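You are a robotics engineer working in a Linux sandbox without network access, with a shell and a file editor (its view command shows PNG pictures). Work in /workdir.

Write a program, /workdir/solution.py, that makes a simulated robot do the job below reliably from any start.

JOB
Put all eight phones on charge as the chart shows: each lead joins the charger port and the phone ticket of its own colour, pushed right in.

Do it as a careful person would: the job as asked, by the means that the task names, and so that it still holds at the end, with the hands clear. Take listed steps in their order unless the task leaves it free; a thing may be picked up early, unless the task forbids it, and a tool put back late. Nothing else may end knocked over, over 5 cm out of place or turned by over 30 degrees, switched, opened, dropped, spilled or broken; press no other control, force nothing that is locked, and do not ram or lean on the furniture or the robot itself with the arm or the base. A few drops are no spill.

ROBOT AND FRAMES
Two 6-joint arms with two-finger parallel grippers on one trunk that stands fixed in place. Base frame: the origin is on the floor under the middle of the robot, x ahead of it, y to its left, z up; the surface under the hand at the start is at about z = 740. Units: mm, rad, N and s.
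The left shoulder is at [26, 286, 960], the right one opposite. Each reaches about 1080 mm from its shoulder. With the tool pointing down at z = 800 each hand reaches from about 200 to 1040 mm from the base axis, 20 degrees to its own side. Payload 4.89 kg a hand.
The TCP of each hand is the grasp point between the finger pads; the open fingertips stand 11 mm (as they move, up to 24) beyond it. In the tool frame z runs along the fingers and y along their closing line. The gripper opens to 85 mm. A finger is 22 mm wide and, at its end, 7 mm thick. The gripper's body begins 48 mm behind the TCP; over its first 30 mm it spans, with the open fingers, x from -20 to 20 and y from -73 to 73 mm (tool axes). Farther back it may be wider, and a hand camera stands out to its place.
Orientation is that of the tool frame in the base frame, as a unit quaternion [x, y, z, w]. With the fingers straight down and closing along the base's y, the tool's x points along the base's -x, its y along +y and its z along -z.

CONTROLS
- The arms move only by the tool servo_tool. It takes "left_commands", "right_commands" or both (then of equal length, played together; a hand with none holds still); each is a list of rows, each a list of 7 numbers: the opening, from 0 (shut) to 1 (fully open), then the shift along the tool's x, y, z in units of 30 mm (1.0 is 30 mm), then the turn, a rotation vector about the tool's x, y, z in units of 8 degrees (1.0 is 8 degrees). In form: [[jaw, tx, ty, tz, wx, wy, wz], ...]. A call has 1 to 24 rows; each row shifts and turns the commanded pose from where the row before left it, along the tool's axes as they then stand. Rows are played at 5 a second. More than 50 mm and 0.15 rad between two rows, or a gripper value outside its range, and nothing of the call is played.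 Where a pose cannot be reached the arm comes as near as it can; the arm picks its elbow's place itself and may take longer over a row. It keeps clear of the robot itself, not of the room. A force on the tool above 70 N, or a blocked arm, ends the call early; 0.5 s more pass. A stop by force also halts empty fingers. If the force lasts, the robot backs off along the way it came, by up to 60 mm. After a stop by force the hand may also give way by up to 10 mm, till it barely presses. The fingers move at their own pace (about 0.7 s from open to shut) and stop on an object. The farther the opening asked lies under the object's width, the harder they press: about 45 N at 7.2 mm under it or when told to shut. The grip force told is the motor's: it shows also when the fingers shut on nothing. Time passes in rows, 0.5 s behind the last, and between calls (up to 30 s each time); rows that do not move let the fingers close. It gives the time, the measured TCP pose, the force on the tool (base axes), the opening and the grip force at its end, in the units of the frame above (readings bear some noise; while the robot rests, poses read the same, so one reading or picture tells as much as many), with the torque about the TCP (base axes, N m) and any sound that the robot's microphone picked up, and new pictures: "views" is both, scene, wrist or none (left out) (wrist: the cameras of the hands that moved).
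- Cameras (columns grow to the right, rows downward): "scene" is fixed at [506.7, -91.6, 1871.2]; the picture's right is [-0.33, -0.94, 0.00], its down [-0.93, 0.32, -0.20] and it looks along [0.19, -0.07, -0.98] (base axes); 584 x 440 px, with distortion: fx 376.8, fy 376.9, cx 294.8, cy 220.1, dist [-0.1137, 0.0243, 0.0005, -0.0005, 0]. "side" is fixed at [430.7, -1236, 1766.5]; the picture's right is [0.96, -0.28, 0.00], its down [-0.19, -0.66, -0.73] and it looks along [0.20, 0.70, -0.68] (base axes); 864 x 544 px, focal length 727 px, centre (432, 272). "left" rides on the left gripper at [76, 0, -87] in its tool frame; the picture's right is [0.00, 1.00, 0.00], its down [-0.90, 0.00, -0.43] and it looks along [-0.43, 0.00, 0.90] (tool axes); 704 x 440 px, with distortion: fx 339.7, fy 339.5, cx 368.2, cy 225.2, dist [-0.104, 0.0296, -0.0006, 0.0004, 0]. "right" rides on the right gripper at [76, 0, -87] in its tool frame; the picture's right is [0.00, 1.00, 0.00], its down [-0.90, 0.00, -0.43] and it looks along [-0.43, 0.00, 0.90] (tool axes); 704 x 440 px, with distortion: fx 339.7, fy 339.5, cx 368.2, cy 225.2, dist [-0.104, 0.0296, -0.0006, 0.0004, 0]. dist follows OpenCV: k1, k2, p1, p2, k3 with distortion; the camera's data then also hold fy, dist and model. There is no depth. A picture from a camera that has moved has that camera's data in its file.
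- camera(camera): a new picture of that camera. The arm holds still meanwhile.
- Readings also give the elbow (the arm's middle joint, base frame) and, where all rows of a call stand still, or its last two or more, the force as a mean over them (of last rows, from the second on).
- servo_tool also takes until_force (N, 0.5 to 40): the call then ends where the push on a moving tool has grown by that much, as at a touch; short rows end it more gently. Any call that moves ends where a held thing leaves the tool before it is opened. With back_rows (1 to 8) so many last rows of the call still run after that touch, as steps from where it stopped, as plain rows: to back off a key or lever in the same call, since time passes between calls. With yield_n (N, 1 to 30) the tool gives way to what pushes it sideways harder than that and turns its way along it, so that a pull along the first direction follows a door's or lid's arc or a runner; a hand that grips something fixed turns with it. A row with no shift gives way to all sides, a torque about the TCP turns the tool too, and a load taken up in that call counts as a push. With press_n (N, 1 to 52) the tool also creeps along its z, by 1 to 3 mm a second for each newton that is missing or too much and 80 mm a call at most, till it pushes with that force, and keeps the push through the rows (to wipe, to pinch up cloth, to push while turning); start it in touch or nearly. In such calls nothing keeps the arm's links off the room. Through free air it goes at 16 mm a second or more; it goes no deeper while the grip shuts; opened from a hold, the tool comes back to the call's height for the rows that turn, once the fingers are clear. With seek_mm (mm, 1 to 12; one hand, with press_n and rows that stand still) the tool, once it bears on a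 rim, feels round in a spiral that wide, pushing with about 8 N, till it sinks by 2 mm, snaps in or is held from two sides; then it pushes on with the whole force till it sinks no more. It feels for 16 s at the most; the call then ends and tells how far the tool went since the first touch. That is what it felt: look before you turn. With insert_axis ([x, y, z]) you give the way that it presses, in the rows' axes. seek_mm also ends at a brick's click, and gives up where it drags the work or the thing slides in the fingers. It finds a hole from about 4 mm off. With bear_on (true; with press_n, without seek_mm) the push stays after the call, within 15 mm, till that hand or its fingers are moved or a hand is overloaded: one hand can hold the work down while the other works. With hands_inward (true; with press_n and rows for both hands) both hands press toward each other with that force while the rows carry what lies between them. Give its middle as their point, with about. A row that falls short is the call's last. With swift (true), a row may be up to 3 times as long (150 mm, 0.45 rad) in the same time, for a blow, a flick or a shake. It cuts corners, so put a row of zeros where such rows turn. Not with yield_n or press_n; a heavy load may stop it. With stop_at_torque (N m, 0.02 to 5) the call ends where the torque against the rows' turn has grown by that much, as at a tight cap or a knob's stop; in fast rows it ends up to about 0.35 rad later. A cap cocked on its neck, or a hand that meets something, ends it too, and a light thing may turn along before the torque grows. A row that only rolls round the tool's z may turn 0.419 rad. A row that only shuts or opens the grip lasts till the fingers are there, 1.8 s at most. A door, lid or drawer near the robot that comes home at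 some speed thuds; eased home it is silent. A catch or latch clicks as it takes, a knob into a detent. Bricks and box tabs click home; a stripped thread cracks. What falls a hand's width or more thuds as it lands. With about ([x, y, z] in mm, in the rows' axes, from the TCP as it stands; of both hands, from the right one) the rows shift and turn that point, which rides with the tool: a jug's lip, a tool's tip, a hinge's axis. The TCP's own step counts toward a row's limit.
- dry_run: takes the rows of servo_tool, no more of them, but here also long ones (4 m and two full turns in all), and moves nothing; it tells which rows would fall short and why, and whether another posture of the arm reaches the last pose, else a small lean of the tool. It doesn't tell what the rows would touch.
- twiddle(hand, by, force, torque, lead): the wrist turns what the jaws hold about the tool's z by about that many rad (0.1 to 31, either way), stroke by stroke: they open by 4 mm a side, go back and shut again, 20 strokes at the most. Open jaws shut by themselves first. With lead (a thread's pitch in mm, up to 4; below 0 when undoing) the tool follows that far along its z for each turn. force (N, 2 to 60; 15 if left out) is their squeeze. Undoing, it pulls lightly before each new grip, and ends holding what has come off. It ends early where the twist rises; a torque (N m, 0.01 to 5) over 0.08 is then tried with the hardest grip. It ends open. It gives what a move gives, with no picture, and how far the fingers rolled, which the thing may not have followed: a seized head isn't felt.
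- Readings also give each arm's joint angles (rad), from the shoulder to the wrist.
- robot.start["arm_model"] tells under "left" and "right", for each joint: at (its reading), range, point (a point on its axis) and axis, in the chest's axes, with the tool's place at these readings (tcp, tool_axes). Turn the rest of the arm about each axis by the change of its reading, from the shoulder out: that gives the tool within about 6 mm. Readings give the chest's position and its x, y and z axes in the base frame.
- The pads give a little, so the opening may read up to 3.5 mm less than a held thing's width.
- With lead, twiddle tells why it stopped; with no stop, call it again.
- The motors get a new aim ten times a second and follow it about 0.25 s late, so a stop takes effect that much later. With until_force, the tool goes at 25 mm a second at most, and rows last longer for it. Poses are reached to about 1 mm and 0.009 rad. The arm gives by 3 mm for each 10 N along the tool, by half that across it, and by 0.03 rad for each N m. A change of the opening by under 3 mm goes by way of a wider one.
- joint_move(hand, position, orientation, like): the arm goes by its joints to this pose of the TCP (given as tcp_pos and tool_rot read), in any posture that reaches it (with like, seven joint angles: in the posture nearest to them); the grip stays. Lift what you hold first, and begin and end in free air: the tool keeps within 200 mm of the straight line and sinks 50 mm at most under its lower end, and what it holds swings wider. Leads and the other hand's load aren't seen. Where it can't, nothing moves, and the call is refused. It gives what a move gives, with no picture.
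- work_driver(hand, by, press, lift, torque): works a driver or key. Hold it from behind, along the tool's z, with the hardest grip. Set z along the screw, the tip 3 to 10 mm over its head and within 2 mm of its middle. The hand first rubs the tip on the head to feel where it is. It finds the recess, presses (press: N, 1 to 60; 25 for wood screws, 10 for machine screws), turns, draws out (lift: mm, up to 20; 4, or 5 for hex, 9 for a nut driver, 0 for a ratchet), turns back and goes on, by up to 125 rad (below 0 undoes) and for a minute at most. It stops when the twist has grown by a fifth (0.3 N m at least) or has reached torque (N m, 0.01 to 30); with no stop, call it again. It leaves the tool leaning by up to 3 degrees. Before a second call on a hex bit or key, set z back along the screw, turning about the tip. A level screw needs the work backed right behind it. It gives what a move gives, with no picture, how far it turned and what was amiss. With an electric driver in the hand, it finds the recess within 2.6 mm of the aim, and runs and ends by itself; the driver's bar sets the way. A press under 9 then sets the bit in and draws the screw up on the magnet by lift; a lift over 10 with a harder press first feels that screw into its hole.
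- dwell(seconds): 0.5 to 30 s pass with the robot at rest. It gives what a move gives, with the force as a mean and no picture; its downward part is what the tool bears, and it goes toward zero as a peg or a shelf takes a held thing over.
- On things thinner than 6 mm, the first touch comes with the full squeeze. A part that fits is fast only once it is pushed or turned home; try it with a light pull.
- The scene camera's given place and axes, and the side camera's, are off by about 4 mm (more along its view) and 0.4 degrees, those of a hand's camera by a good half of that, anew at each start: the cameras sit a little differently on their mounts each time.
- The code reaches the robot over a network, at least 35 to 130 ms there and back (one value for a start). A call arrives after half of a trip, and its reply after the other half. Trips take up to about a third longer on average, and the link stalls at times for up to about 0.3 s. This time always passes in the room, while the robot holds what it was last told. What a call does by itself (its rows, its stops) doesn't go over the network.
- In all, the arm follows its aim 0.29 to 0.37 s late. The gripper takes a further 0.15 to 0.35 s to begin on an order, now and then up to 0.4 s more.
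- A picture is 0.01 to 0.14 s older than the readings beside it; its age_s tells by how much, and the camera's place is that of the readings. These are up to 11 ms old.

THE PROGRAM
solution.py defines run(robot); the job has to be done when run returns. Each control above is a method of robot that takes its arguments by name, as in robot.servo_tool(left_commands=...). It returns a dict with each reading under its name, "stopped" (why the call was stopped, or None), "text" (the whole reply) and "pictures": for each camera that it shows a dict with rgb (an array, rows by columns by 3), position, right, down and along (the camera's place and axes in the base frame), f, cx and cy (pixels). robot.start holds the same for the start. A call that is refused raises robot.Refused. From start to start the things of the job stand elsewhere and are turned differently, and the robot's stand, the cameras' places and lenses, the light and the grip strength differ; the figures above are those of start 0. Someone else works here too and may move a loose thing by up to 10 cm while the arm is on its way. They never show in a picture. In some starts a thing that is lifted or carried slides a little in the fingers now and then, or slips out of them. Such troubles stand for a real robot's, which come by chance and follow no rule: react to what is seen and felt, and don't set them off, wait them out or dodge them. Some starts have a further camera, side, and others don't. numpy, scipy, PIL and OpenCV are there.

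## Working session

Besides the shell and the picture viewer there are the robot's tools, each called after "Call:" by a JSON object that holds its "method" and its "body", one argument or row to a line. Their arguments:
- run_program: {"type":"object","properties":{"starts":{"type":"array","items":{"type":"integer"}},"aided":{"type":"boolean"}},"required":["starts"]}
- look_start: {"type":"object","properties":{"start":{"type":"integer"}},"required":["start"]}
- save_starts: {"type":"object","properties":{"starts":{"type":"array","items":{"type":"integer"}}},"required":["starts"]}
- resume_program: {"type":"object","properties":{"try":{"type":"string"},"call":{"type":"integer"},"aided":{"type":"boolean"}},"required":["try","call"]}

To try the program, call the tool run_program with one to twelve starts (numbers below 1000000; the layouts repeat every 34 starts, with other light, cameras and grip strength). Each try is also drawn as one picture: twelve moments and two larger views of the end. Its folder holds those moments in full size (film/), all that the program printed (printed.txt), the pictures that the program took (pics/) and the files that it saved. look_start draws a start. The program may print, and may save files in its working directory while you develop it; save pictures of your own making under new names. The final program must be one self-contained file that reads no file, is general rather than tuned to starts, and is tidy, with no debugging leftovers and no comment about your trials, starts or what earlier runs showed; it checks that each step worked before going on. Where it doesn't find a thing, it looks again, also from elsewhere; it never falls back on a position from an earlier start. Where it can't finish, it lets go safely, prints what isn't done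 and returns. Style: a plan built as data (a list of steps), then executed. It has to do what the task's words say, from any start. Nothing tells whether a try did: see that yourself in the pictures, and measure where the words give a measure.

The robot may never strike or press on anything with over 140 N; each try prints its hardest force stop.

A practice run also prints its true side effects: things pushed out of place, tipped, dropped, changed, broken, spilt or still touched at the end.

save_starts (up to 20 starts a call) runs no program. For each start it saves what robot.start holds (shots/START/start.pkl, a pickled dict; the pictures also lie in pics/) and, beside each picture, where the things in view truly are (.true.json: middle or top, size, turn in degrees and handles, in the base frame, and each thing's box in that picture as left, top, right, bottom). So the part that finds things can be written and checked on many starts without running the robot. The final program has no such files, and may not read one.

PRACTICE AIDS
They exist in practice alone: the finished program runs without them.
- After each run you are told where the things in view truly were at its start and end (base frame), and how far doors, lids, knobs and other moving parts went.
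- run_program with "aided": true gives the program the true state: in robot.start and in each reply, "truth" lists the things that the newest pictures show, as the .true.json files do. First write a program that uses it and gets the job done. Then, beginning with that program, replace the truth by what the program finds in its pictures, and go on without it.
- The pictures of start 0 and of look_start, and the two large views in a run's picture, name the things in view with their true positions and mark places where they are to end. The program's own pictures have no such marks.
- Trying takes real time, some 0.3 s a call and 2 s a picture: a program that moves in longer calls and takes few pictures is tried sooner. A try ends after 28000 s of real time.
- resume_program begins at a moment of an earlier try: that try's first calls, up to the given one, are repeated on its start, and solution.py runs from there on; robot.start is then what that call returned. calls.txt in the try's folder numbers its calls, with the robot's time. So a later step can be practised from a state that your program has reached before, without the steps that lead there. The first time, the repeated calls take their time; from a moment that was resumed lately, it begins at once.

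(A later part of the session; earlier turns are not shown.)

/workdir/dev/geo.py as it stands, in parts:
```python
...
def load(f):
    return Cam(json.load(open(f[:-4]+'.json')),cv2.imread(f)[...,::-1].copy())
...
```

```bash
cd /workdir && cat dev/p5_job.py
```

```text
# ---------------------------------------------------------------- the job

# Hand poses (x, y, height, heading, lean) and places (x, y) for pictures, in the site's frame.
CHARGER_VIEWS = {"left": ((-70, 230, 150, -50, 10), (30, 230, 135, -10, 30), (-60, 130, 135, 20, 25)),
                 "right": ((-60, 60, 135, -40, 10), (30, 110, 135, 0, 30), (30, -30, 135, 0, 30),
                           (30, -200, 135, 0, 30), (-60, -120, 135, 45, 10))}
TABLE_VIEWS = ((-190, -380), (-190, -130), (-190, 130), (-190, 380), (-40, 380), (-40, -380), (-190, 600), (-190, -600))
SEARCH = ((0, 0), (0, 1.8), (0, -1.8), (1.8, 0), (-1.8, 0), (0, 3.6), (0, -3.6))   # sideways and up, at a socket
OTHER_END = {"charger": "phone", "phone": "charger"}


class Job:
    """What is known of the table, and the moves that work on it."""

    def __init__(self, robot):
        self.robot = robot
        self.sounds = []
        self.arms = [Arm(robot, hand, self.sounds) for hand in HANDS]
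        self.site = None
        self.sockets = {}       # this and the next three go by (colour, end)
        self.seated = set()
        self.expected = {}      # where a plug was last seen or left
        self.first_seen = {}
        self.views = []         # the latest wide pictures

    def loc(self, pose):  #D
        return None if pose is None else np.r_[self.site.to_local(pose[:3]) + [0, 0, 30], pose[3:]]  #D

    # ------------------------------------------------------------ getting about

    def travel(self, arm, pose):
        """Takes an empty hand to a pose, with the other one out of its way."""
        level = self.site.table + TRAVEL_HEIGHT
        for other in self.arms:
            if other is not arm and np.linalg.norm(other.pose[:3] - other.rest[:3]) > 20:
                other.travel(other.rest, level)
        self.arms.sort(key=lambda each: each is not arm)
        arm.travel(pose, level)

    def picture_from(self, pose):
        """A picture by the arm at work, or by the other if that gets much nearer to the pose."""
        def shortfall(arm):
            return np.linalg.norm(arm.nearest(pose)[:2] - pose[:2]) + (0 if arm is self.arms[0] else 35)
        arm = min(self.arms, key=shortfall)
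        self.travel(arm, pose)
        return arm.look()

    def look_over(self, x, y, height=280.0):
        """A wide picture of the table."""
        self.views = self.views[-7:] + [self.picture_from(self.site.pose(x, y, height))]
        return self.views[-1]

    def clutter(self, colours=COLOURS):
        """A grid over the table before the charger, and how many leads the latest pictures show round each point."""
        grid = level_grid((TABLE_FRONT, 0.0), (-600.0, 600.0), 3 - PORT_HEIGHT, 2.0)
        points, leads = self.site.to_base(grid), np.full(grid.shape[:2], 0.04, np.float32)
        for view in self.views:
            shown = open_table(view, self.site, points) & (view.project(points)[..., 1] < FINGER_ROW)
            leads[shown] = leads_through([view], points, colours)[shown]
        return grid, cv2.GaussianBlur(leads, (0, 0), 9.0)

    def free_spot(self, wish, allowed):
        """A clear place (x, y) for a plug, not far from the wished one."""
        grid, leads = self.clutter()
        x, y = grid[..., 0], grid[..., 1]
        cost = 2500 * leads + np.hypot(x - wish[0], y - wish[1]) + 1e4 * ~((x > -235) & (x < -140) & allowed(x, y))
        return grid[np.unravel_index(cost.argmin(), cost.shape)][:2]

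    # ------------------------------------------------------------ the survey

    def locate_charger(self):
        """Finds the charger roughly, from the first pictures or else from new ones."""
        pictures = self.robot.start["pictures"]
        table = self.robot.start["chest position"][2] - 220
        self.site = spot_charger([View(pictures[name]) for name in ("left", "right", "scene")], table)
        if self.site is None:
            self.site = Site(*self.arms[0].shoulder[:1] + 600, 0, table + PORT_HEIGHT, 0)
            self.site = spot_charger([self.look_over(0, y, 330) for y in (300, 0, -300)], table)
            self.views = []
        if self.site is None:
            raise Trouble("the charger wasn't found")

    def measure_sockets(self):
        """Measures the charger, the hands' cameras and the phones from close by."""
        views = {}
        for arm in sorted(self.arms, key=lambda each: each.hand):
            views[arm.hand] = []
            for place in CHARGER_VIEWS[arm.hand]:
                self.travel(arm, self.site.pose(*place))
                views[arm.hand].append(arm.look())
        self.site, mounts, agree = fit_charger(views, self.site)
        log('site', self.site.origin, self.site.heading, agree, mounts)  #D
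        if agree < 0.5:
            raise Trouble("the charger's labels weren't seen clearly")
        for arm in self.arms:
            arm.mount = mounts[arm.hand]
        for colour, socket in find_phones(views["left"] + views["right"], self.site).items():
            self.sockets[colour, "charger"] = Socket(np.array([0.0, port_y(colour), 0.0]), "usb")
            self.sockets[colour, "phone"] = socket

    def survey_leads(self):
        """Notes where each lead's USB plug seems to lie."""
        views = [self.look_over(*place) for place in TABLE_VIEWS[:4]]
        for colour in COLOURS:
            found = [sighting for view in views for sighting in spot_plugs(view, self.site, colour, "usb")]
            if found:
                self.first_seen[colour, "charger"] = max(found, key=lambda sighting: sighting.score)

    # ------------------------------------------------------------ finding a plug

    def sightings(self, colour, end):
        """Where the plug may be: where it was seen or left, then wherever new pictures show it."""
        kind = self.sockets[colour, end].kind
        if (colour, end) in self.first_seen:
            sighting = self.first_seen.pop((colour, end))
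            self.expected[colour, end] = sighting.pose[:3]
            yield sighting
        x, y, _ = self.site.to_local(self.expected.get((colour, end), self.site.to_base([LANE, port_y(colour), 0])))
        places = sorted(TABLE_VIEWS, key=lambda place: np.hypot(place[0] - x, place[1] - y))
        tied = (colour, OTHER_END[end]) in self.seated
        for index, place in enumerate([(min(x, 0) + 15, y, 230)] + places[:2 if tied else 8]):
            found = spot_plugs(self.look_over(*place), self.site, colour, kind)
            yield from [sighting for sighting in found[:2] if sighting.score > (0.55 if index else 0.45)]

    def lean_for(self, arm, socket):
        """The least lean with which the arm gets a plug into the socket, or None."""
        home = np.r_[self.site.to_base(socket.place + [6, 0, 0]), self.site.heading, 0, 0]
        return next((lean for lean in (0, 6, 12, 18) if arm.reaches(raised(hand_for(home, hold_at(lean)), 15))), None)

    def arm_to_take(self, plug, socket):
        """The arm to take a plug with: if there is one, an arm that also reaches the socket."""
        def cost(arm):
            lean = self.lean_for(arm, socket)
            pose = raised(arm.unwound(hand_for(plug, hold_at(lean or 0))), 40)
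            short = np.abs(arm.nearest(pose) - pose)
            return 100 * short[:2].sum() + 2 * short[3] + (60 if lean is None else lean)
        return min(self.arms, key=cost)

    def find(self, colour, end):
        """Brings a hand over the plug; gives the arm, the plug's pose and the close pictures of it."""
        socket = self.sockets[colour, end]
        tried = []
        for rough in self.sightings(colour, end):
            near = middle_of(rough.pose, socket.kind)
            if any(np.linalg.norm(near - other) < 12 for other in tried):
                continue
            tried.append(near)
            arm = self.arm_to_take(rough.pose, socket)
            arm.opening = SHAPES[socket.kind].width + 10
            above = arm.unwound(np.r_[near[:2], self.site.table + TRAVEL_HEIGHT, rough.pose[3], 0, 0])
            views = []
            for ahead, aside in ((0, 40), (12, -30)):
                self.travel(arm, np.r_[placed(above, [ahead, aside, 0]), above[3:]])
                views.append(arm.look())
            plug, agree = measure_plug(views, self.site, colour, socket.kind, near)
            log('sight', arm.hand, self.loc(rough.pose), rough.score, '->', self.loc(plug), agree)  #D
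            if agree > 0.3:
                self.expected[colour, end] = plug[:3]
            if agree > 0.5:
                return arm, arm.unwound(plug), views
        raise Stuck("the plug wasn't found")

    # ------------------------------------------------------------ taking it

    def plan_grip(self, arm, plug, kind, lean, views):
        """The hand's pose and opening that best keep the fingers clear of other leads, and how much is in their way."""
        half = SHAPES[kind].width / 2
        if not -35 < plug[4] < 25 or (kind != "round" and abs(plug[5]) > 40):
            raise Stuck("the plug stands askew")
        lean = float(np.clip(-plug[4], lean, 18))
        over_table = placed(plug, [-GRIP_BACK, 0, 0])[2] - self.site.table
        depth = min(6.0, over_table - 0.8 - FINGER_WIDTH / 2 * abs(np.sin(np.radians(plug[4] + lean))))
        grid = level_grid((-32, 2), (-24, 24.5), over_table - 2, 1.0)
        x, y = grid[..., 0], grid[..., 1]
        things = crowding(views, placed(np.r_[plug[:2], self.site.table, plug[3], 0, 0], grid), (kind, plug))
        options = []
        for back, left, right in product((GRIP_BACK, GRIP_BACK + 3), (5.0, 3.5, 2.5), (5.0, 3.5, 2.5)):
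            pose = hand_for(plug, hold_at(lean, depth, back))
            pose[:3] = placed(pose, [0, (left - right) / 2, 0])
            opening = 2 * half + left + right
            if arm.reaches(pose) and self.site.room_round(placed(pose, gripper_hull(opening))) > 2:
                swept = (np.abs(x + back) <= FINGER_WIDTH / 2 + 1) & (np.abs(y) > half)
                crowd = things[swept & (y <= half + left + FINGER_THICK + 1) & (y >= -half - right - FINGER_THICK - 1)].sum()
                options.append((crowd + back - 2 * (left + right), pose, opening, crowd))
        if not options:
            raise Stuck("there is no room to grip the plug")
        return min(options, key=lambda option: option[0])[1:]

    def reach_down(self, arm, pose, opening, slack):
        """Lowers the open fingers to a pose and shuts them; gives the width of what they hold."""
        arm.opening = opening
        arm.go(raised(pose, max(40, self.site.table + 120 - pose[2])), raised(pose, 14))
        arm.move(pose, step=3, until_force=5)
        log('down', arm.pose - pose, arm.read('contact_force'), bool(arm.reading['stopped']))  #D
        if arm.pose[2] - pose[2] > slack:
            raise Stuck("something is in the fingers' way")
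        return arm.grip(0)

    def take(self, arm, plug, kind, lean, views, bold):
        """Grips the plug, if bold even among other leads; gives the hold."""
        pose, opening, crowd = self.plan_grip(arm, plug, kind, lean, views)
        log('grip', self.loc(pose), opening, crowd)  #D
        if crowd > 60 and not bold:
            raise Stuck("other leads crowd the plug")
        width = self.reach_down(arm, pose, opening, 3.2)
        log('width', width, arm.read('contact_force'))  #D
        if width < 2:
            raise Trouble("the fingers shut on nothing")
        if abs(width - SHAPES[kind].width) > 1.6:
            raise Stuck(f"the fingers shut to {width:.1f} mm")
        hand = arm.pose
        return Hold((plug[:3] - hand[:3]) @ attitude(*hand[3:]) * [1, 0, 1], hand[4] - plug[4])

    def let_go(self, arm):
        """Opens the fingers a little and lifts them clear."""
        if arm.opening == 0:
            arm.grip(float(arm.read("grip_width")) + 9)
        if arm.pose[2] < self.site.table + TRAVEL_HEIGHT - 20:
            arm.move(raised(arm.pose, self.site.table + TRAVEL_HEIGHT - arm.pose[2]), step=30)

    # ------------------------------------------------------------ freeing a plug

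    def plan_pinch(self, views, colour, near):
        """The arm, pose and opening for pinching a lead's cable in a clear place not far from a spot."""
        centre = np.r_[near[:2], self.site.table + 2, 0, 0, 0]
        things = crowding(views, placed(centre, level_grid((-200, 200), (-200, 200), 0.0, 1.5)))
        options = []
        for stretch, skew in product(cable_stretches(views, self.site, colour, near), (0, 20, -20, 40, -40)):
            distance = np.linalg.norm(stretch[:2] - near[:2])
            opening = 14 + FINGER_WIDTH * np.tan(np.radians(abs(skew)))
            pose = stretch + [0, 0, 0, skew, 0, 0]
            pose[2] = max(stretch[2] - 8, self.site.table + 0.6) + FINGER_REACH
            swept = level_grid((-12, 12.1), (-opening / 2 - 8, opening / 2 + 8.1), 0.0, 1.5)
            beside = np.abs(swept @ attitude(-skew)[:, 1]) > 4.5
            crowd = 2.25 * sample(things, (placed(pose, swept) - centre[:3] + 200)[..., 1::-1] / 1.5)[beside].sum()
            cost = 2 * crowd + abs(distance - 50) + abs(skew) + 0.5 * (stretch[2] - self.site.table)
            options.append((cost, pose, opening, crowd))
        for cost, pose, opening, crowd in sorted(options, key=lambda option: option[0]):
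            if self.site.room_round(placed(pose, gripper_hull(opening))) > 3:
                for arm in self.arms:
                    pose = arm.unwound(pose)
                    if np.allclose(arm.nearest(raised(pose, 30)), raised(pose, 30)):
                        log('pinch', arm.hand, self.loc(pose), opening, 'cost', cost, crowd, len(options))  #D
                        return arm, pose, opening
        raise Trouble("the cable can't be pinched either")

    def shift_lead(self, colour, end):
        """Draws a lead by its cable, so that its plug comes to lie in a clear place."""
        near = self.expected.get((colour, end), self.site.to_base([LANE, port_y(colour), 0]))
        x, y, _ = self.site.to_local(near)
        views = [self.look_over(min(x - 50, -90) + ahead, y + aside, 250) for ahead, aside in ((-50, 0), (30, 65), (30, -65))]
        arm, pose, opening = self.plan_pinch(views, colour, near)
        self.travel(arm, raised(pose, self.site.table + TRAVEL_HEIGHT - pose[2]))
        try:
            width = self.reach_down(arm, pose, opening, 4.0)
            log('pinched', width)  #D
            if width < 0.8:
                raise Trouble("the fingers missed the cable")
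            lead = np.linalg.norm(near[:2] - pose[:2])
            start, heading = self.site.to_local(pose[:3]), pose[3] - self.site.heading
            if (colour, OTHER_END[end]) in self.seated:
                port = port_y(colour)
                side = np.sign(y - port) if abs(y - port) > 60 else np.sign(heading)
                spot = self.free_spot((LANE, port + 110 * side), lambda _, at: np.abs(at - port - 100 * side) < 50)
                heading, lead = heading + wrap(100 * side - heading), min(lead, 80)
            else:
                spot = self.free_spot((min(x, LANE), y), lambda along, at: np.hypot(along - x, at - y) > 45)
            goal = np.clip(spot - lead * attitude(heading)[:2, 0], (TABLE_FRONT + 35, -900), (-130, 900))
            log('drag to', spot, goal, heading)  #D
            self.expected[colour, end] = self.site.to_base([*spot, 0])
            height = max(start[2] + PORT_HEIGHT, FINGER_REACH + 14)
            back = placed(raised(pose, height - pose[2] + self.site.table), [-25, 0, 0])
            way = [np.r_[back, pose[3:]]] if self.site.room_round(placed(np.r_[back, pose[3:]], gripper_hull(4))) > 3 else []
            arm.move(raised(pose, height - pose[2] + self.site.table), *way, self.site.pose(*goal, height, heading),
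                     self.site.pose(*goal, FINGER_REACH + 5, heading), step=10, turn=3, until_force=6)
            log('dragged', self.loc(arm.pose), arm.reading['stopped'])  #D
        finally:
            self.let_go(arm)

    # ------------------------------------------------------------ carrying it

    def held_at(self, hold, x, y, height, heading=0.0):
        """The hand's pose with the held plug at that place of the site."""
        return hand_for(self.site.pose(x, y, height, heading), hold)

    def check_hold(self, arm, colour, kind, hold):
        """The hold as the hand's camera shows it, in case the plug slid."""
        if abs(arm.read("grip_width") - SHAPES[kind].width) > 2:
            raise Trouble("the plug slipped out")
        hand, thought = arm.pose, plug_in_hand(arm.pose, hold)
        seen, agree = fit_plug([arm.look()], colour, kind, thought, (3, 1, 2, 1, 6, 1), (6.0, 4.0, 2.5, 1.5))
        log('hold', hold.offset, hold.lean, 'seen', (seen[:3] - thought[:3]) @ attitude(*thought[3:]), seen[3:] - thought[3:], agree)  #D
        return hold

    def put_down(self, arm, hold, kind, x, y):
        """Lays the held plug on the table, pointing sideways as a dragged one does."""
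        start = self.site.to_local(plug_in_hand(arm.pose, hold)[:3])
        heading, height = arm.pose[3] - self.site.heading, max(62, start[2] + PORT_HEIGHT + 10)
        arm.go(self.held_at(hold, min(start[0], 55), start[1], height, heading),
               self.held_at(hold, min(x, start[0]), start[1], height, heading),
               self.held_at(hold, x, y, 62, heading), self.held_at(hold, x, y, 16, heading), step=35)
        arm.move(self.held_at(hold, x, y, SHAPES[kind].thick / 2 + 1, heading), step=4, until_force=5)

    def carry(self, arm, colour, end, hold):
        """Brings the held plug before its socket.

        A loose lead is drawn along the lane from the side, which leaves its other plug out in the open.
        """
        socket = self.sockets[colour, end]
        x, y, z = socket.place + [-SHAPES[socket.kind].tip - 5, 0, PORT_HEIGHT]
        start = plug_in_hand(arm.pose, hold)
        (from_x, from_y, _), heading = self.site.to_local(start[:3]), start[3] - self.site.heading
        if (colour, OTHER_END[end]) in self.seated:
            way = [(from_x, from_y, 95, heading), (min(x - 30, -30), y, 100)]
            last = (x - 8, y, z + 20)
        else:
            side = np.sign(from_y - y if abs(from_y - y) > 150 or abs(heading) < 30 else heading)
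            way = [(from_x, from_y, 62, heading)]
            if from_x > LANE + 60:
                way.append((LANE + 40, from_y, 62, heading))
            if side * (from_y - y) < 190:
                way.append((LANE, y + 210 * side, 55, heading))
            way.append((LANE, y, 55))
            last = (x - 12, y, 55)
            self.expected[colour, OTHER_END[end]] = self.site.to_base([LANE + 15, y + 60 * side, 0])
        arm.go(*[self.held_at(hold, *place) for place in way], step=35)
        hold = self.check_hold(arm, colour, socket.kind, hold)
        arm.go(self.held_at(hold, *last), self.held_at(hold, x, y, z), step=30)
        return hold

    # ------------------------------------------------------------ pushing it in

    def push_in(self, arm, socket, hold):
        """Pushes the plug till it snaps home, trying round the hole where it meets the rim; tells whether it did."""
        tip = SHAPES[socket.kind].tip
        x, y, z = socket.place + [0, 0, PORT_HEIGHT]
        way_in = np.r_[self.site.axes[:, 0], 0, 0, 0]

        def gap():
            return x - self.site.to_local(plug_in_hand(arm.pose, hold)[:3])[0]

        for aside, up in SEARCH:
            ready = self.held_at(hold, x - tip - 4, y + aside, z + up)
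            if np.linalg.norm((arm.pose - ready)[1:3]) > 0.5:
                arm.go(ready)
            log('ready', (aside, up), (arm.pose - ready))  #D
            if (aside, up) == (0, 0): arm.look()  #D
            heard = len(self.sounds)
            for force in (16, 26):
                arm.move(arm.pose + (gap() + 4) * way_in, step=1.5, until_force=force)
                log('push', gap(), arm.read('contact_force'), self.sounds[heard:], bool(arm.reading['stopped']))  #D
                if any("snap" in sound for sound in self.sounds[heard:]):
                    return True
                if gap() > tip - 2.5:
                    break
            arm.go(arm.pose - (tip + 4 - gap()) * way_in, step=4)
        return False

    # ------------------------------------------------------------ the steps

    def seat(self, colour, end, bold):
        """Takes one plug to its socket and pushes it in; or lays it where the other arm, which reaches the socket, gets it."""
        socket = self.sockets[colour, end]
        arm, plug, views = self.find(colour, end)
        lean = self.lean_for(arm, socket)
        try:
            hold = self.take(arm, plug, socket.kind, lean or 0, views, bold)
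            try:
                if lean is None:
                    middle = self.site.to_local([0, 0, 0])[1]
                    self.put_down(arm, hold, socket.kind, *self.free_spot((LANE - 30, middle), lambda _, y: abs(y - middle) < 90))
                    raise Trouble("the plug was laid ready for the other arm")
                hold = self.carry(arm, colour, end, hold)
                if not self.push_in(arm, socket, hold):
                    port = port_y(colour)
                    self.put_down(arm, hold, socket.kind, *self.free_spot((LANE, port), lambda _, y: abs(y - port) < 120))
                    raise Trouble("the plug didn't go in")
            finally:
                self.expected[colour, end] = plug_in_hand(arm.pose, hold)[:3]
        finally:
            self.let_go(arm)
        self.seated.add((colour, end))
        half = np.array([0, SHAPES[socket.kind].width / 2, SHAPES[socket.kind].thick / 2])
        self.site.boxes[colour, end] = socket.place + np.array([[-SHAPES[socket.kind].length - SLEEVE[0], 0, 0] - half, half])

    def connect(self, colour, end):
        """Plugs in one end of a lead, freeing the plug first where that is needed."""
        bold = False
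        for _ in range(5):
            log('==', colour, end)  #D
            try:
                return self.seat(colour, end, bold)
            except Stuck as trouble:
                log('TROUBLE', trouble)  #D
                try:
                    self.shift_lead(colour, end)
                except Trouble as trouble:
                    log('TROUBLE', trouble)  #D
                    bold = True
            except Trouble as trouble:
                log('TROUBLE', trouble)  #D

    def finish(self):
        for arm in self.arms:
            arm.travel(arm.rest, self.site.table + TRAVEL_HEIGHT)


def make_plan():
    ends = [(colour, end) for colour in ("orange", "yellow", "pink", "white", "purple", "red") for end in ("charger", "phone")]
    return ends + [("green", "charger"), ("blue", "charger"), ("green", "phone"), ("blue", "phone")]


def run(robot):
    robot = Spy(robot)  #D
    job = Job(robot)
    job.locate_charger()
    job.measure_sockets()
    job.survey_leads()
    for colour, end in make_plan():
        if end == "charger" or (colour, "charger") in job.seated:
            job.connect(colour, end)
    job.look_over(-60, 130, 200), job.look_over(-60, -130, 200)  #D
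    job.finish()
    print("Not done:", [step for step in make_plan() if step not in job.seated], job.sounds.count('snap'), [s for s in job.sounds if s != 'snap'])
```

```bash
cd /workdir && cat dev/x_hang.py dev/x_debug.py dev/tools.py tmp/tr.py tmp/v.py tmp/after.py tmp/top.py tmp/calls.py
```

```text
def run(robot):
    robot = Spy(robot)
    job = Job(robot)
    job.locate_charger()
    site = job.site
    left, right = job.arms
    def truth():
        r = robot.camera(camera='scene')
        T = r['truth']; T = T['things'] if isinstance(T, dict) else T
        return {t['name']: t for t in T}
    def plug_of(T, name, kind):
        t = T[name]; h = t['turn'] + 90 if 'turn' in t else t['turn_deg'] + 90
        m = np.array(t['middle'], float)
        return np.r_[m[:2] + attitude(h)[:2, 0] * (SHAPES[kind].length / 2 - 4.5), site.table + SHAPES[kind].thick / 2, h, 0, 0]
    right.travel(right.rest, site.table + 135)
    job.survey_leads()
    job.arms = [left, right]
    def pick(colour):
        job.sockets[colour, 'charger'] = Socket(np.array([0., 450, 0]), 'usb')
        arm, plug, views = job.find(colour, 'charger')
        return arm, job.take(arm, plug, 'usb', 0, views, True)
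    y0 = 420
    def show(c, tag, pic=False):
        T = truth(); o = []
        t = T.get(c + ' phone plug')
        if t: o = [site.to_local(t['centre']) + [0, -y0, 30], wrap(t['yaw'] + 90), t['tilt'], t['foot_top_z'][1] - 740]
        if pic: right.look()
        log(tag, *o)
    def trials(c, arm, hold):
        s = site.to_local(plug_in_hand(arm.pose, hold)[:3]); h = arm.pose[3]
        arm.go(job.held_at(hold, s[0], s[1], 350, h), job.held_at(hold, -100, y0, 350, 0))
        for k in range(3): show(c, 'swing')
        for z in (400, 320, 300, 280, 260):
            arm.go(job.held_at(hold, -100, y0, z, 0)); show(c, ('hang', z), z == 320)
        for ux, uy in ((-60, 0), (-100, 0), (-140, 0), (-100, -50), (-60, -80), (-20, -100), (-140, 50), (-150, 90), (-150, 140), (-100, 80)):
            p = site.to_local(plug_in_hand(arm.pose, hold)[:3])
            arm.go(job.held_at(hold, -100, p[1], 200, 0), job.held_at(hold, -100, p[1], 350, 0), job.held_at(hold, ux, uy + y0, 350, 0), job.held_at(hold, ux, uy + y0, 240, 0), step=35)
            show(c, f'{ux} {uy} touch')
            arm.go(job.held_at(hold, -26, y0, 60), job.held_at(hold, -14, y0, 30), job.held_at(hold, 0, y0, 30), step=35)
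            show(c, '      END', True)
    arm, hold = pick('red')
    s = site.to_local(plug_in_hand(arm.pose, hold)[:3]); h = arm.pose[3]
    arm.go(job.held_at(hold, s[0], s[1], 350, h), job.held_at(hold, -140, 100, 350, 0), job.held_at(hold, -140, 100, 240, 0), job.held_at(hold, -60, 100, 12, 0)); job.let_go(arm)
    arm, hold = pick('blue')
    right.go(np.r_[site.pose(-190, 20, 200)[:3], 90, 55, 0])
    trials('blue', arm, hold)
    arm.go(job.held_at(hold, -100, y0, 350, 0), job.held_at(hold, -140, 210, 350, 0), job.held_at(hold, -140, 210, 240, 0), job.held_at(hold, -60, 210, 12, 0)); job.let_go(arm)
    right.travel(right.rest, site.table + 135)
    job.expected['red', 'charger'] = site.to_base([-60, 100, 0]); job.arm_to_take = lambda *a: left
    arm, hold = pick('red')
    trials('red', arm, hold)
    job.let_go(arm)


import time, pickle, traceback
_spy = None
class Spy:
    def __init__(s, robot):
        global _spy
        _spy = s
        s._r = robot; s.start = robot.start; s.Refused = robot.Refused; s.log = []; s.n = 0; s.t0 = time.time(); s.t = 0; s.lines = []; s.pic = 0
    def __getattr__(s, name):
        def call(**k):
            r = getattr(s._r, name)(**k); s.n += 1
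            e = {a: b for a, b in r.items() if a not in ('text', 'pictures')}
            e['call'] = name; e['real'] = time.time() - s.t0; e['args'] = k; e['n'] = s.n
            s.t = r.get('time', s.t)
            if name == 'camera': s.pic = s.n
            s.log.append(e)
            if r.get('heard') and r['heard'] != 'snap': log('HEARD', r['heard'])
            return r
        return call
def _fmt(a):
    if isinstance(a, (float, np.floating)): return '%.2f' % a
    if isinstance(a, np.ndarray): return '[' + ' '.join('%.1f' % v for v in a.ravel()) + ']'
    if isinstance(a, dict): return ' '.join(k + ':' + ','.join('%.3f' % x for x in v) for k, v in a.items())
    return str(a)
def log(*a):
    s = _spy
    line = '%4d p%-4d %4.0fs %4.0fr ' % (s.n, s.pic, s.t, time.time() - s.t0) + ' '.join(map(_fmt, a))
    s.lines.append(line)
_run = run
def run(robot):
    try:
        _run(robot)
    except Exception:
        log(traceback.format_exc()); print(traceback.format_exc()[-600:])
    finally:
        open('log.txt', 'w').write('\n'.join(_spy.lines) + '\n')
        pickle.dump(_spy.log, open('log.pkl', 'wb'))
        print('troubles', sum('TROUBLE' in l for l in _spy.lines), 'real %.0f cpu %.0f' % (time.time() - _spy.t0, time.process_time()))
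import json,glob,pickle,cv2,numpy as np
def pic(f):
    d=json.load(open(f[:-4]+'.json')); d['rgb']=cv2.imread(f)[...,::-1].copy(); return d
def pics(run,h): return [f for f in sorted(glob.glob(f'{run}/pics/*_{h}.png'),key=lambda f:int(f.split('/')[-1].split('_')[0])) if '/000_' not in f]
def lib(*parts):
    import types,sys
    m=types.ModuleType('lib'); src=''.join(open(f).read() for f in sorted(glob.glob('/workdir/dev/p[0-9]_*.py')))
    open('/workdir/tmp/lib_all.py','w').write(src); sys.path.insert(0,'/workdir/tmp'); import lib_all; lib_all.log=lambda *a: print('   ',*a) if os.environ.get('V') else None; return lib_all
KIND=dict(red='round',orange='flat',yellow='flat',green='round',blue='flat',purple='round',pink='flat',white='flat')
def truth(s):
    T={}
    for f in glob.glob(f'/workdir/shots/{s}/pics/*.true.json'):
        for t in json.load(open(f))['things']: T[t['name']]=t
    return T
def draw(L,im,v,kind,pose,sc=1,col=(0,255,255),off=(0,0)):
    p,n=L.outline(v,kind,pose)
    for u in (v.project(L.placed(pose,p))-off+.5)*sc-.5: cv2.circle(im,tuple(np.round(u).astype(int)),0 if sc<3 else 1,col,-1)
import re,os
class Run:
    def __init__(s,d,L):
        s.d=d=d if '/' in d else '/workdir/runs/'+d; s.L=L; s.log=pickle.load(open(d+'/log.pkl','rb'))
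        fs=[f for f in sorted(glob.glob(d+'/pics/*.png'),key=lambda f:int(f.split('/')[-1].split('_')[0])) if '/000_' not in f]
        s.files=dict(zip([e['n'] for e in s.log if e['call']=='camera'],fs)); s.lines=open(d+'/log.txt').read().split('\n')
        l=[l for l in s.lines if ' site ' in l]
        if l:
            l=l[-1]; m=re.search(r'site \[(.*?)\] (\S+)',l); s.site=L.Site(*map(float,m[1].split()),float(m[2]))
            s.mounts={h:np.array(re.search(h+r':(\S+)',l)[1].split(','),float) for h in('left','right')}
    def hand(s,n): return s.files[n].split('_')[-1][:-4]
    def view(s,n): return s.L.View(dict(pic(s.files[n]),position=s.L.placed(s.tool(n),s.L.CAMERA_AT)),s.mounts.get(s.hand(n)))
    def before(s,n,k=1): return [m for m in s.files if m<n][-k]
    def tool(s,n):
        h=s.hand(n)
        from scipy.spatial.transform import Rotation
        e=[e for e in s.log[:n] if h+'_tcp_pos' in e][-1]
        return np.r_[e[h+'_tcp_pos'],s.L.angles_of(Rotation.from_quat(e[h+'_tool_rot']).as_matrix()*[-1,1,-1])]
def nums(t): return np.array(t.split(),float)
import sys,re
# prints the steps that had trouble, briefly
for d in sys.argv[1:]:
    d=d if '/' in d and 'runs' in d else 'runs/'+d.replace('/','_start')
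    L=open(d+'/log.txt').read().split('\n'); blocks=[[]]
    for l in L:
        if ' == ' in l: blocks.append([])
        blocks[-1].append(l)
    print('#####',d)
    for b in blocks:
        if any(k in l for l in b for k in('TROUBLE','HEARD','Traceback')):
            push=[]
            for l in b:
                l=re.sub(r' +\d+s +\d+r','',l); w=l.split()
                if len(w)<3: continue
                if w[2] in('ready','down','dragged','pinched') : continue
                if w[2]=='push': push.append(w[3]); continue
                if push: print('      push',' '.join(push)); push=[]
                l=re.sub(r'(\d)\.\d(?=[ \]])',r'\1',l).replace('-0 ','0 ').replace('-0]','0]')
                print(re.sub(r'^ *\d+ ','',l)[:170])
import sys; sys.path.insert(0,'/workdir/dev')
from tools import *
# v.py cols scale run:n,n,n ...   [crop x0,y0,x1,y1 through env C]
L=lib(); c=int(sys.argv[1]); s=float(sys.argv[2]); ims=[]
for a in sys.argv[3:]:
    r,ns=a.split(':'); r=r.replace('/','_start'); R=Run(r,L)
    for n in ns.split(','):
        n=int(n); n=min(R.files,key=lambda m:abs(m-n)+.1*(m>n)); im=cv2.resize(cv2.imread(R.files[n]),(704,440))
        if os.environ.get('C'): x0,y0,x1,y1=map(int,os.environ['C'].split(',')); im=im[y0:y1,x0:x1]
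        im=cv2.resize(im,None,fx=s,fy=s,interpolation=cv2.INTER_CUBIC if s>1 else cv2.INTER_AREA); cv2.putText(im,f'{r[4:]}:{n}',(4,16),0,.55,(0,255,255),2); ims.append(im)
while len(ims)%c: ims.append(ims[0]*0)
cv2.imwrite('/workdir/tmp/a.png',np.vstack([np.hstack(ims[i:i+c]) for i in range(0,len(ims),c)]))
import sys; sys.path.insert(0,'/workdir/dev')
from tools import *
L=lib(); globals().update(vars(L))
# top-down picture of the first wide view of every phone step
rows=[]
for a in sys.argv[1:]:
    R=Run(a.replace('/','_start'),L); ims=[]; seen=set()
    for l in R.lines:
        if ' == ' in l and l.endswith('phone') and l.split()[-2] not in seen:
            c=l.split()[-2]; seen.add(c); n=min(m for m in R.files if m>int(l.split()[0])); v=R.view(n); y=port_y(c)
            g=level_grid((-270,30),(y-200,y+200),-27,1.7)[::-1,::-1]
            im=sample(v.rgb,v.project(R.site.to_base(g))).astype(np.uint8)[...,::-1].copy(); cv2.putText(im,f'{a[4:]} {c} {n}',(4,14),0,.5,(0,255,255),1); ims.append(im)
    while len(ims)<8: ims.append(ims[0]*0)
    rows.append(np.hstack(ims))
cv2.imwrite('tmp/a.png',np.vstack(rows))
import sys; sys.path.insert(0,'dev')
from tools import *
L=lib(); globals().update(vars(L))
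ch=pickle.load(open('tmp/chargers.pkl','rb'))
ims=[]
for s in map(int,sys.argv[2:]):
    c=ch[s]; site=Site(c[0],c[1],770,0)
    g=level_grid((-320,130),(-620,620),-28,2.0)[::-1,::-1]; G=site.to_base(g)
    out=None
    for n in('scene','left','right'):
        v=View(pic(f'shots/{s}/pics/000_{n}.png')); px=v.project(G); im=sample(v.rgb,px)
        if out is None: out=im; best=np.full(im.shape[:2],1e9)
        else:
            d=np.linalg.norm(G-v.place,axis=-1); ok=v.inside(px)&(d<best)&(px[...,1]<250+np.abs(px[...,0]-368)*0.0)&(d<640)
            out[ok]=im[ok]; best[ok]=d[ok]
    out=out.astype(np.uint8)[...,::-1].copy(); cv2.putText(out,str(s),(4,16),0,.6,(0,255,255),2); ims.append(out)
while len(ims)%3: ims.append(ims[0]*0)
cv2.imwrite(sys.argv[1],np.vstack([np.hstack(ims[i:i+3]) for i in range(0,len(ims),3)]))
import sys,pickle,numpy as np
L=pickle.load(open(sys.argv[1]+'/log.pkl','rb'))
for e in L[int(sys.argv[2])-1:int(sys.argv[3])]:
    if e['call']=='camera': print(e['n'],'camera'); continue
    h='left' if 'left_commands' in e['args'] else 'right'; r=np.array(e['args'][h+'_commands'])
    print(e['n'],e['time'],h,len(r),'sum',(r[:,1:4].sum(0)*30).round(1),{k:v for k,v in e['args'].items() if 'comm' not in k},e[h+'_tcp_pos'],e[h+'_contact_force'],e[h+'_grip_width'],(e['stopped'] or '')[:90],e.get('heard',''),[k for k in e if 'short' in k or 'reach' in k])
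```

```bash
cd /workdir && ls runs/013_start8 runs/014_start11 | head -30; cat runs/014_start11/log.txt | head -80; python - <<'E'
import json
d=json.load(open('shots/0/pics/000_scene.true.json')) if False else None
E
ls shots/0 shots/0/pics
```

```text
runs/013_start8:
calls.txt
film
film.png
log.pkl
log.txt
pics
printed.txt
solution.py

runs/014_start11:
calls.txt
film
film.png
log.pkl
log.txt
pics
printed.txt
solution.py
  15 p15     56s   87r sight left [-46.8 413.9 4.0 125.4 1.0 4.2] 0.95 -> [-47.5 412.7 4.0 124.7 0.0 0.0] 0.90
  15 p15     56s   88r grip [-40.6 400.5 24.5 124.7 0.0 0.0] 23.50 18.66
  17 p15     62s   92r down [-1.1 -0.6 0.9 0.2 -0.3 -0.0] [0.4 -0.7 0.4] False
  18 p15     63s   95r width 15.80 [-0.1 -0.8 0.1]
  26 p26     79s  129r sight left [-218.2 342.1 4.0 57.3 0.3 -0.0] 0.96 -> [-220.2 343.0 4.0 57.4 -0.0 -0.0] 0.98
  26 p26     79s  130r grip [-228.8 331.9 24.5 57.4 0.0 0.0] 23.50 13.18
  28 p26     84s  135r down [0.1 0.3 -0.5 0.0 0.1 -0.3] [0.0 -0.4 0.2] False
  29 p26     86s  137r width 16.00 [-0.7 0.3 1.1]
  32 p32     93s  153r swing [-168.0 -12.0 47.0] -154.00 6 61.00
  33 p33     93s  154r swing [-168.0 -13.0 47.0] -152.00 6 61.00
  34 p34     93s  155r swing [-169.0 -13.0 47.0] -150.00 6 61.00
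  36 p36     95s  160r ('hang', 400) [-175.0 -17.0 99.0] -152.00 5 113.00
  39 p39     97s  166r ('hang', 320) [-181.0 -14.0 18.0] -156.00 6 32.00
  41 p41     98s  170r ('hang', 300) [-181.0 -14.0 14.0] -153.00 9 28.00
  43 p43     99s  173r ('hang', 280) [-182.0 -14.0 14.0] -150.00 16 28.00
  45 p45    101s  177r ('hang', 260) [-183.0 -13.0 14.0] -145.00 24 28.00
  47 p47    104s  186r -60 0 touch [-159.0 -15.0 13.0] -146.00 27 28.00
  50 p50    107s  193r       END [-156.0 -63.0 4.0] -83.00 90 9.00
  52 p52    112s  204r -100 0 touch [-171.0 -99.0 11.0] -123.00 50 25.00
  55 p55    114s  212r       END [-165.0 -100.0 4.0] -83.00 90 8.00
  57 p57    119s  223r -140 0 touch [-222.0 -104.0 11.0] -123.00 50 25.00
  60 p60    122s  231r       END [-214.0 -105.0 4.0] -101.00 90 7.00
  62 p62    126s  242r -100 -50 touch [-176.0 -89.0 13.0] -134.00 38 27.00
  65 p65    129s  251r       END [-165.0 -100.0 4.0] -82.00 90 8.00
  67 p67    134s  262r -60 -80 touch [-127.0 -99.0 13.0] -127.00 37 27.00
  70 p70    137s  271r       END [-113.0 -108.0 4.0] -58.00 90 9.00
  72 p72    142s  284r -20 -100 touch [-116.0 -100.0 14.0] -138.00 24 28.00
  75 p75    144s  292r       END [-105.0 -107.0 5.0] -56.00 90 9.00
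  77 p77    149s  303r -140 50 touch [-228.0 55.0 13.0] -145.00 27 28.00
  80 p80    152s  313r       END [-240.0 49.0 3.0] -149.00 90 7.00
  82 p82    157s  324r -150 90 touch [-260.0 117.0 14.0] -178.00 18 28.00
  85 p85    160s  332r       END [-258.0 109.0 3.0] -170.00 90 7.00
  87 p87    165s  345r -150 140 touch [-218.0 96.0 12.0] -133.00 44 26.00
  90 p90    168s  353r       END [-234.0 43.0 3.0] -142.00 90 7.00
  92 p92    173s  363r -100 80 touch [-207.0 122.0 14.0] -178.00 14 28.00
  95 p95    176s  372r       END [-214.0 116.0 3.0] -166.00 90 7.00
 105 p105   195s  404r sight left [-60.4 93.6 4.0 -39.5 -0.7 -1.5] 0.86 -> [-60.2 94.4 8.6 -37.1 -10.7 -5.0] 0.75
 105 p105   195s  404r grip [-71.2 102.7 28.9 -37.1 0.0 0.0] 21.00 159.00
 107 p105   200s  409r down [-1.7 1.6 3.6 0.0 -0.1 -0.0] [-1.0 -1.4 1.3] True
 107 p105   200s  409r Traceback (most recent call last):
  File "solution.py", line 1309, in run
    _run(robot)
    ~~~~^^^^^^^
  File "solution.py", line 1274, in run
    arm, hold = pick('red')
                ~~~~^^^^^^^
  File "solution.py", line 1245, in pick
    return arm, job.take(arm, plug, 'usb', 0, views, True)
                ~~~~~~~~^^^^^^^^^^^^^^^^^^^^^^^^^^^^^^^^^^
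  File "solution.py", line 1005, in take
    width = self.reach_down(arm, pose, opening, 3.2)
  File "solution.py", line 996, in reach_down
    raise Stuck("something is in the fingers' way")
<run_path>.Stuck: something is in the fingers' way

shots/0:
pics
start.pkl

shots/0/pics:
000_left.json
000_left.png
000_left.true.json
000_right.json
000_right.png
000_right.true.json
000_scene.json
000_scene.png
000_scene.true.json
000_side.json
000_side.png
000_side.true.json
```

View /workdir/start0/pics/000_side.png

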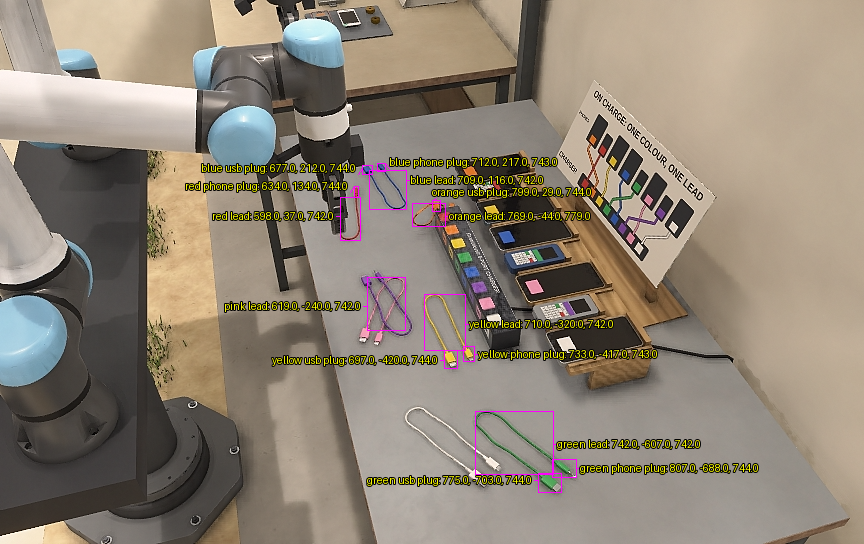

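```bash
cd /workdir && python tmp/top.py tmp/a.png 0 1 2 3 7 8 27 29 11 14 16 21 && cat runs/013_start8/log.txt | cut -c1-150 | head -70
```

```text
  15 p15     56s   85r sight left [11.8 401.0 4.0 53.8 0.1 0.3] 0.97 -> [12.4 399.5 4.0 54.1 -0.0 -0.0] 0.97
  15 p15     56s   85r grip [3.0 389.1 24.5 54.1 0.0 0.0] 23.50 8.33
  17 p15     61s   90r down [0.7 0.0 -0.4 0.0 0.0 -0.4] [-1.2 0.0 0.3] False
  18 p15     63s   91r width 16.20 [0.1 0.8 1.0]
  27 p27     82s  127r sight left [-229.1 285.6 4.0 125.8 0.2 0.0] 0.97 -> [-227.9 286.9 4.0 125.8 -0.0 0.0] 0.98
  27 p27     82s  128r grip [-220.9 274.7 24.5 125.8 0.0 0.0] 23.50 16.24
  29 p27     87s  132r down [-0.1 1.0 -0.4 -0.3 0.0 -0.3] [-0.4 0.3 -0.9] False
  30 p27     88s  134r width 16.10 [0.1 -0.3 0.8]
  33 p33     93s  145r ('lift', 60, array([-228.,  287.,  -26.]), 125) [-193.8 -119.6 3.1] (37.0, 90, [740.0, 747.0]) [-157.4 -211.2 17.1] (None, None
  35 p35     94s  149r ('lift', 100, array([-228.,  287.,  -26.]), 125) [-199.4 -99.5 4.1] (31.0, 89, [740.0, 748.0]) [-172.2 -201.0 30.1] (None, None
  37 p37     95s  154r ('lift', 140, array([-228.,  287.,  -26.]), 125) [-201.2 -85.4 7.1] (25.0, 76, [738.0, 755.0]) [-164.0 -190.1 62.1] (None, None
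  39 p39     96s  158r ('lift', 180, array([-228.,  287.,  -26.]), 125) [-200.2 -85.5 9.1] (12.0, 65, [737.0, 760.0]) [-168.0 -187.0 90.1] (None, None
  41 p41     98s  162r ('lift', 240, array([-228.,  287.,  -26.]), 125) [-191.5 -102.6 11.1] (-22.0, 47, [737.0, 766.0]) [-175.0 -188.9 132.1] (None, 
  44 p44    102s  174r air [-185.1 -82.7 12.1] (-139.0, 29, [738.0, 765.0]) [-209.1 -20.3 147.1] (None, None, None)
  47 p47    103s  180r ('lower', 180) [-186.1 -79.7 9.1] (-154.0, 52, [737.0, 761.0]) [-216.7 1.8 109.1] (None, None, None)
  50 p50    105s  186r ('lower', 140) [-184.1 -82.7 8.1] (-156.0, 66, [737.0, 758.0]) [-214.5 9.8 79.1] (None, None, None)
  53 p53    106s  191r ('lower', 100) [-175.4 -99.9 6.1] (-149.0, 90, [740.0, 751.0]) [-208.6 4.7 37.1] (None, None, None)
  56 p56    107s  196r ('lower', 60) [-173.5 -101.9 5.1] (-147.0, 90, [740.0, 750.0]) [-215.7 0.8 19.1] (None, None, None)
  59 p59    108s  201r ('lower', 30) [-172.5 -100.9 3.1] (-144.0, 90, [740.0, 747.0]) [-219.7 -2.1 9.1] (None, None, None)
  61 p61    113s  214r V55 down [-183.0 -134.8 7.1] (-48.0, 90, [740.0, 754.0]) [-266.1 -196.3 17.1] (None, None, None)
  64 p64    117s  222r V55 END [-149.9 -125.3 3.1] (-167.0, 90, [740.0, 747.0]) [-137.8 -4.5 9.1] (None, None, None)
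  66 p66    122s  231r V100 down [-166.4 -153.1 7.1] (-57.0, 90, [740.0, 753.0]) [-260.2 -198.4 37.1] (None, None, None)
  69 p69    125s  239r V100 END [-151.1 -136.3 4.1] (-169.0, 90, [740.0, 748.0]) [-136.9 -10.5 9.1] (None, None, None)
  71 p71    130s  250r Vdiag55 down [-185.1 -137.7 7.1] (-87.0, 88, [740.0, 754.0]) [-292.1 -135.9 12.1] (None, None, None)
  74 p74    133s  259r Vdiag55 END [-139.3 -148.5 3.1] (-163.0, 90, [740.0, 747.0]) [-138.1 -21.5 9.1] (None, None, None)
  76 p76    138s  270r Vdiag100 down [-167.2 -143.0 7.1] (-88.0, 90, [740.0, 754.0]) [-280.0 -131.1 31.1] (None, None, None)
  79 p79    141s  279r Vdiag100 END [-136.2 -144.6 4.1] (-163.0, 90, [740.0, 748.0]) [-136.0 -18.6 9.1] (None, None, None)
  81 p81    146s  289r Vshort down [-143.1 -139.5 7.1] (-96.0, 90, [740.0, 754.0]) [-241.6 -110.7 18.1] (None, None, None)
  84 p84    148s  297r Vshort END [-131.0 -134.7 3.1] (-158.0, 90, [740.0, 747.0]) [-135.9 -12.6 9.1] (None, None, None)
  86 p86    153s  306r Vback down [-111.3 -152.0 7.1] (-81.0, 90, [740.0, 754.0]) [-207.2 -142.3 19.1] (None, None, None)
  89 p89    157s  315r Vback END [-184.6 -107.7 3.1] (180.0, 90, [740.0, 747.0]) [-142.5 9.6 9.1] (None, None, None)
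  91 p91    162s  324r Vturn down [-180.0 -131.8 7.1] (-163.0, 90, [740.0, 753.0]) [-182.3 -33.8 20.1] (None, None, None)
  94 p94    166s  332r Vturn END [-182.5 -104.8 3.1] (180.0, 90, [740.0, 747.0]) [-139.5 11.5 9.1] (None, None, None)
  96 p96    171s  341r Vturn+ down [-175.9 -126.9 7.1] (0.0, 90, [740.0, 753.0]) [-186.6 -223.7 24.1] (None, None, None)
  99 p99    175s  351r Vturn+ END [-50.7 57.0 3.1] (-24.0, 90, [740.0, 747.0]) [-105.0 -18.1 9.1] (None, None, None)
 101 p101   180s  360r A55 down [-227.6 118.1 7.1] (-141.0, 90, [740.0, 754.0]) [-274.0 212.9 12.1] (None, None, None)
 104 p104   183s  368r A55 END [-21.3 22.4 3.1] (-54.0, 90, [740.0, 747.0]) [-106.9 -12.1 8.1] (None, None, None)
 106 p106   188s  379r A100 down [-208.0 95.7 7.1] (-142.0, 90, [740.0, 754.0]) [-263.3 195.7 33.1] (None, None, None)
 109 p109   192s  389r A100 END [-105.3 79.9 4.1] (5.0, 90, [740.0, 748.0]) [-108.0 -18.1 8.1] (None, None, None)
 111 p111   197s  402r Adiag100 down [-222.7 59.0 7.1] (-118.0, 90, [740.0, 754.0]) [-300.4 130.3 36.1] (None, None, None)
 114 p114   200s  413r Adiag100 END [-80.2 -85.5 3.1] (-137.0, 90, [740.0, 747.0]) [-121.5 8.2 9.1] (None, None, None)
 116 p116   204s  424r straight down [-218.8 -64.1 7.1] (-113.0, 90, [740.0, 754.0]) [-300.7 0.3 36.1] (None, None, None)
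 119 p119   207s  434r straight END [-175.5 -103.9 4.1] (-180.0, 90, [740.0, 748.0]) [-137.5 12.5 8.1] (None, None, None)
```

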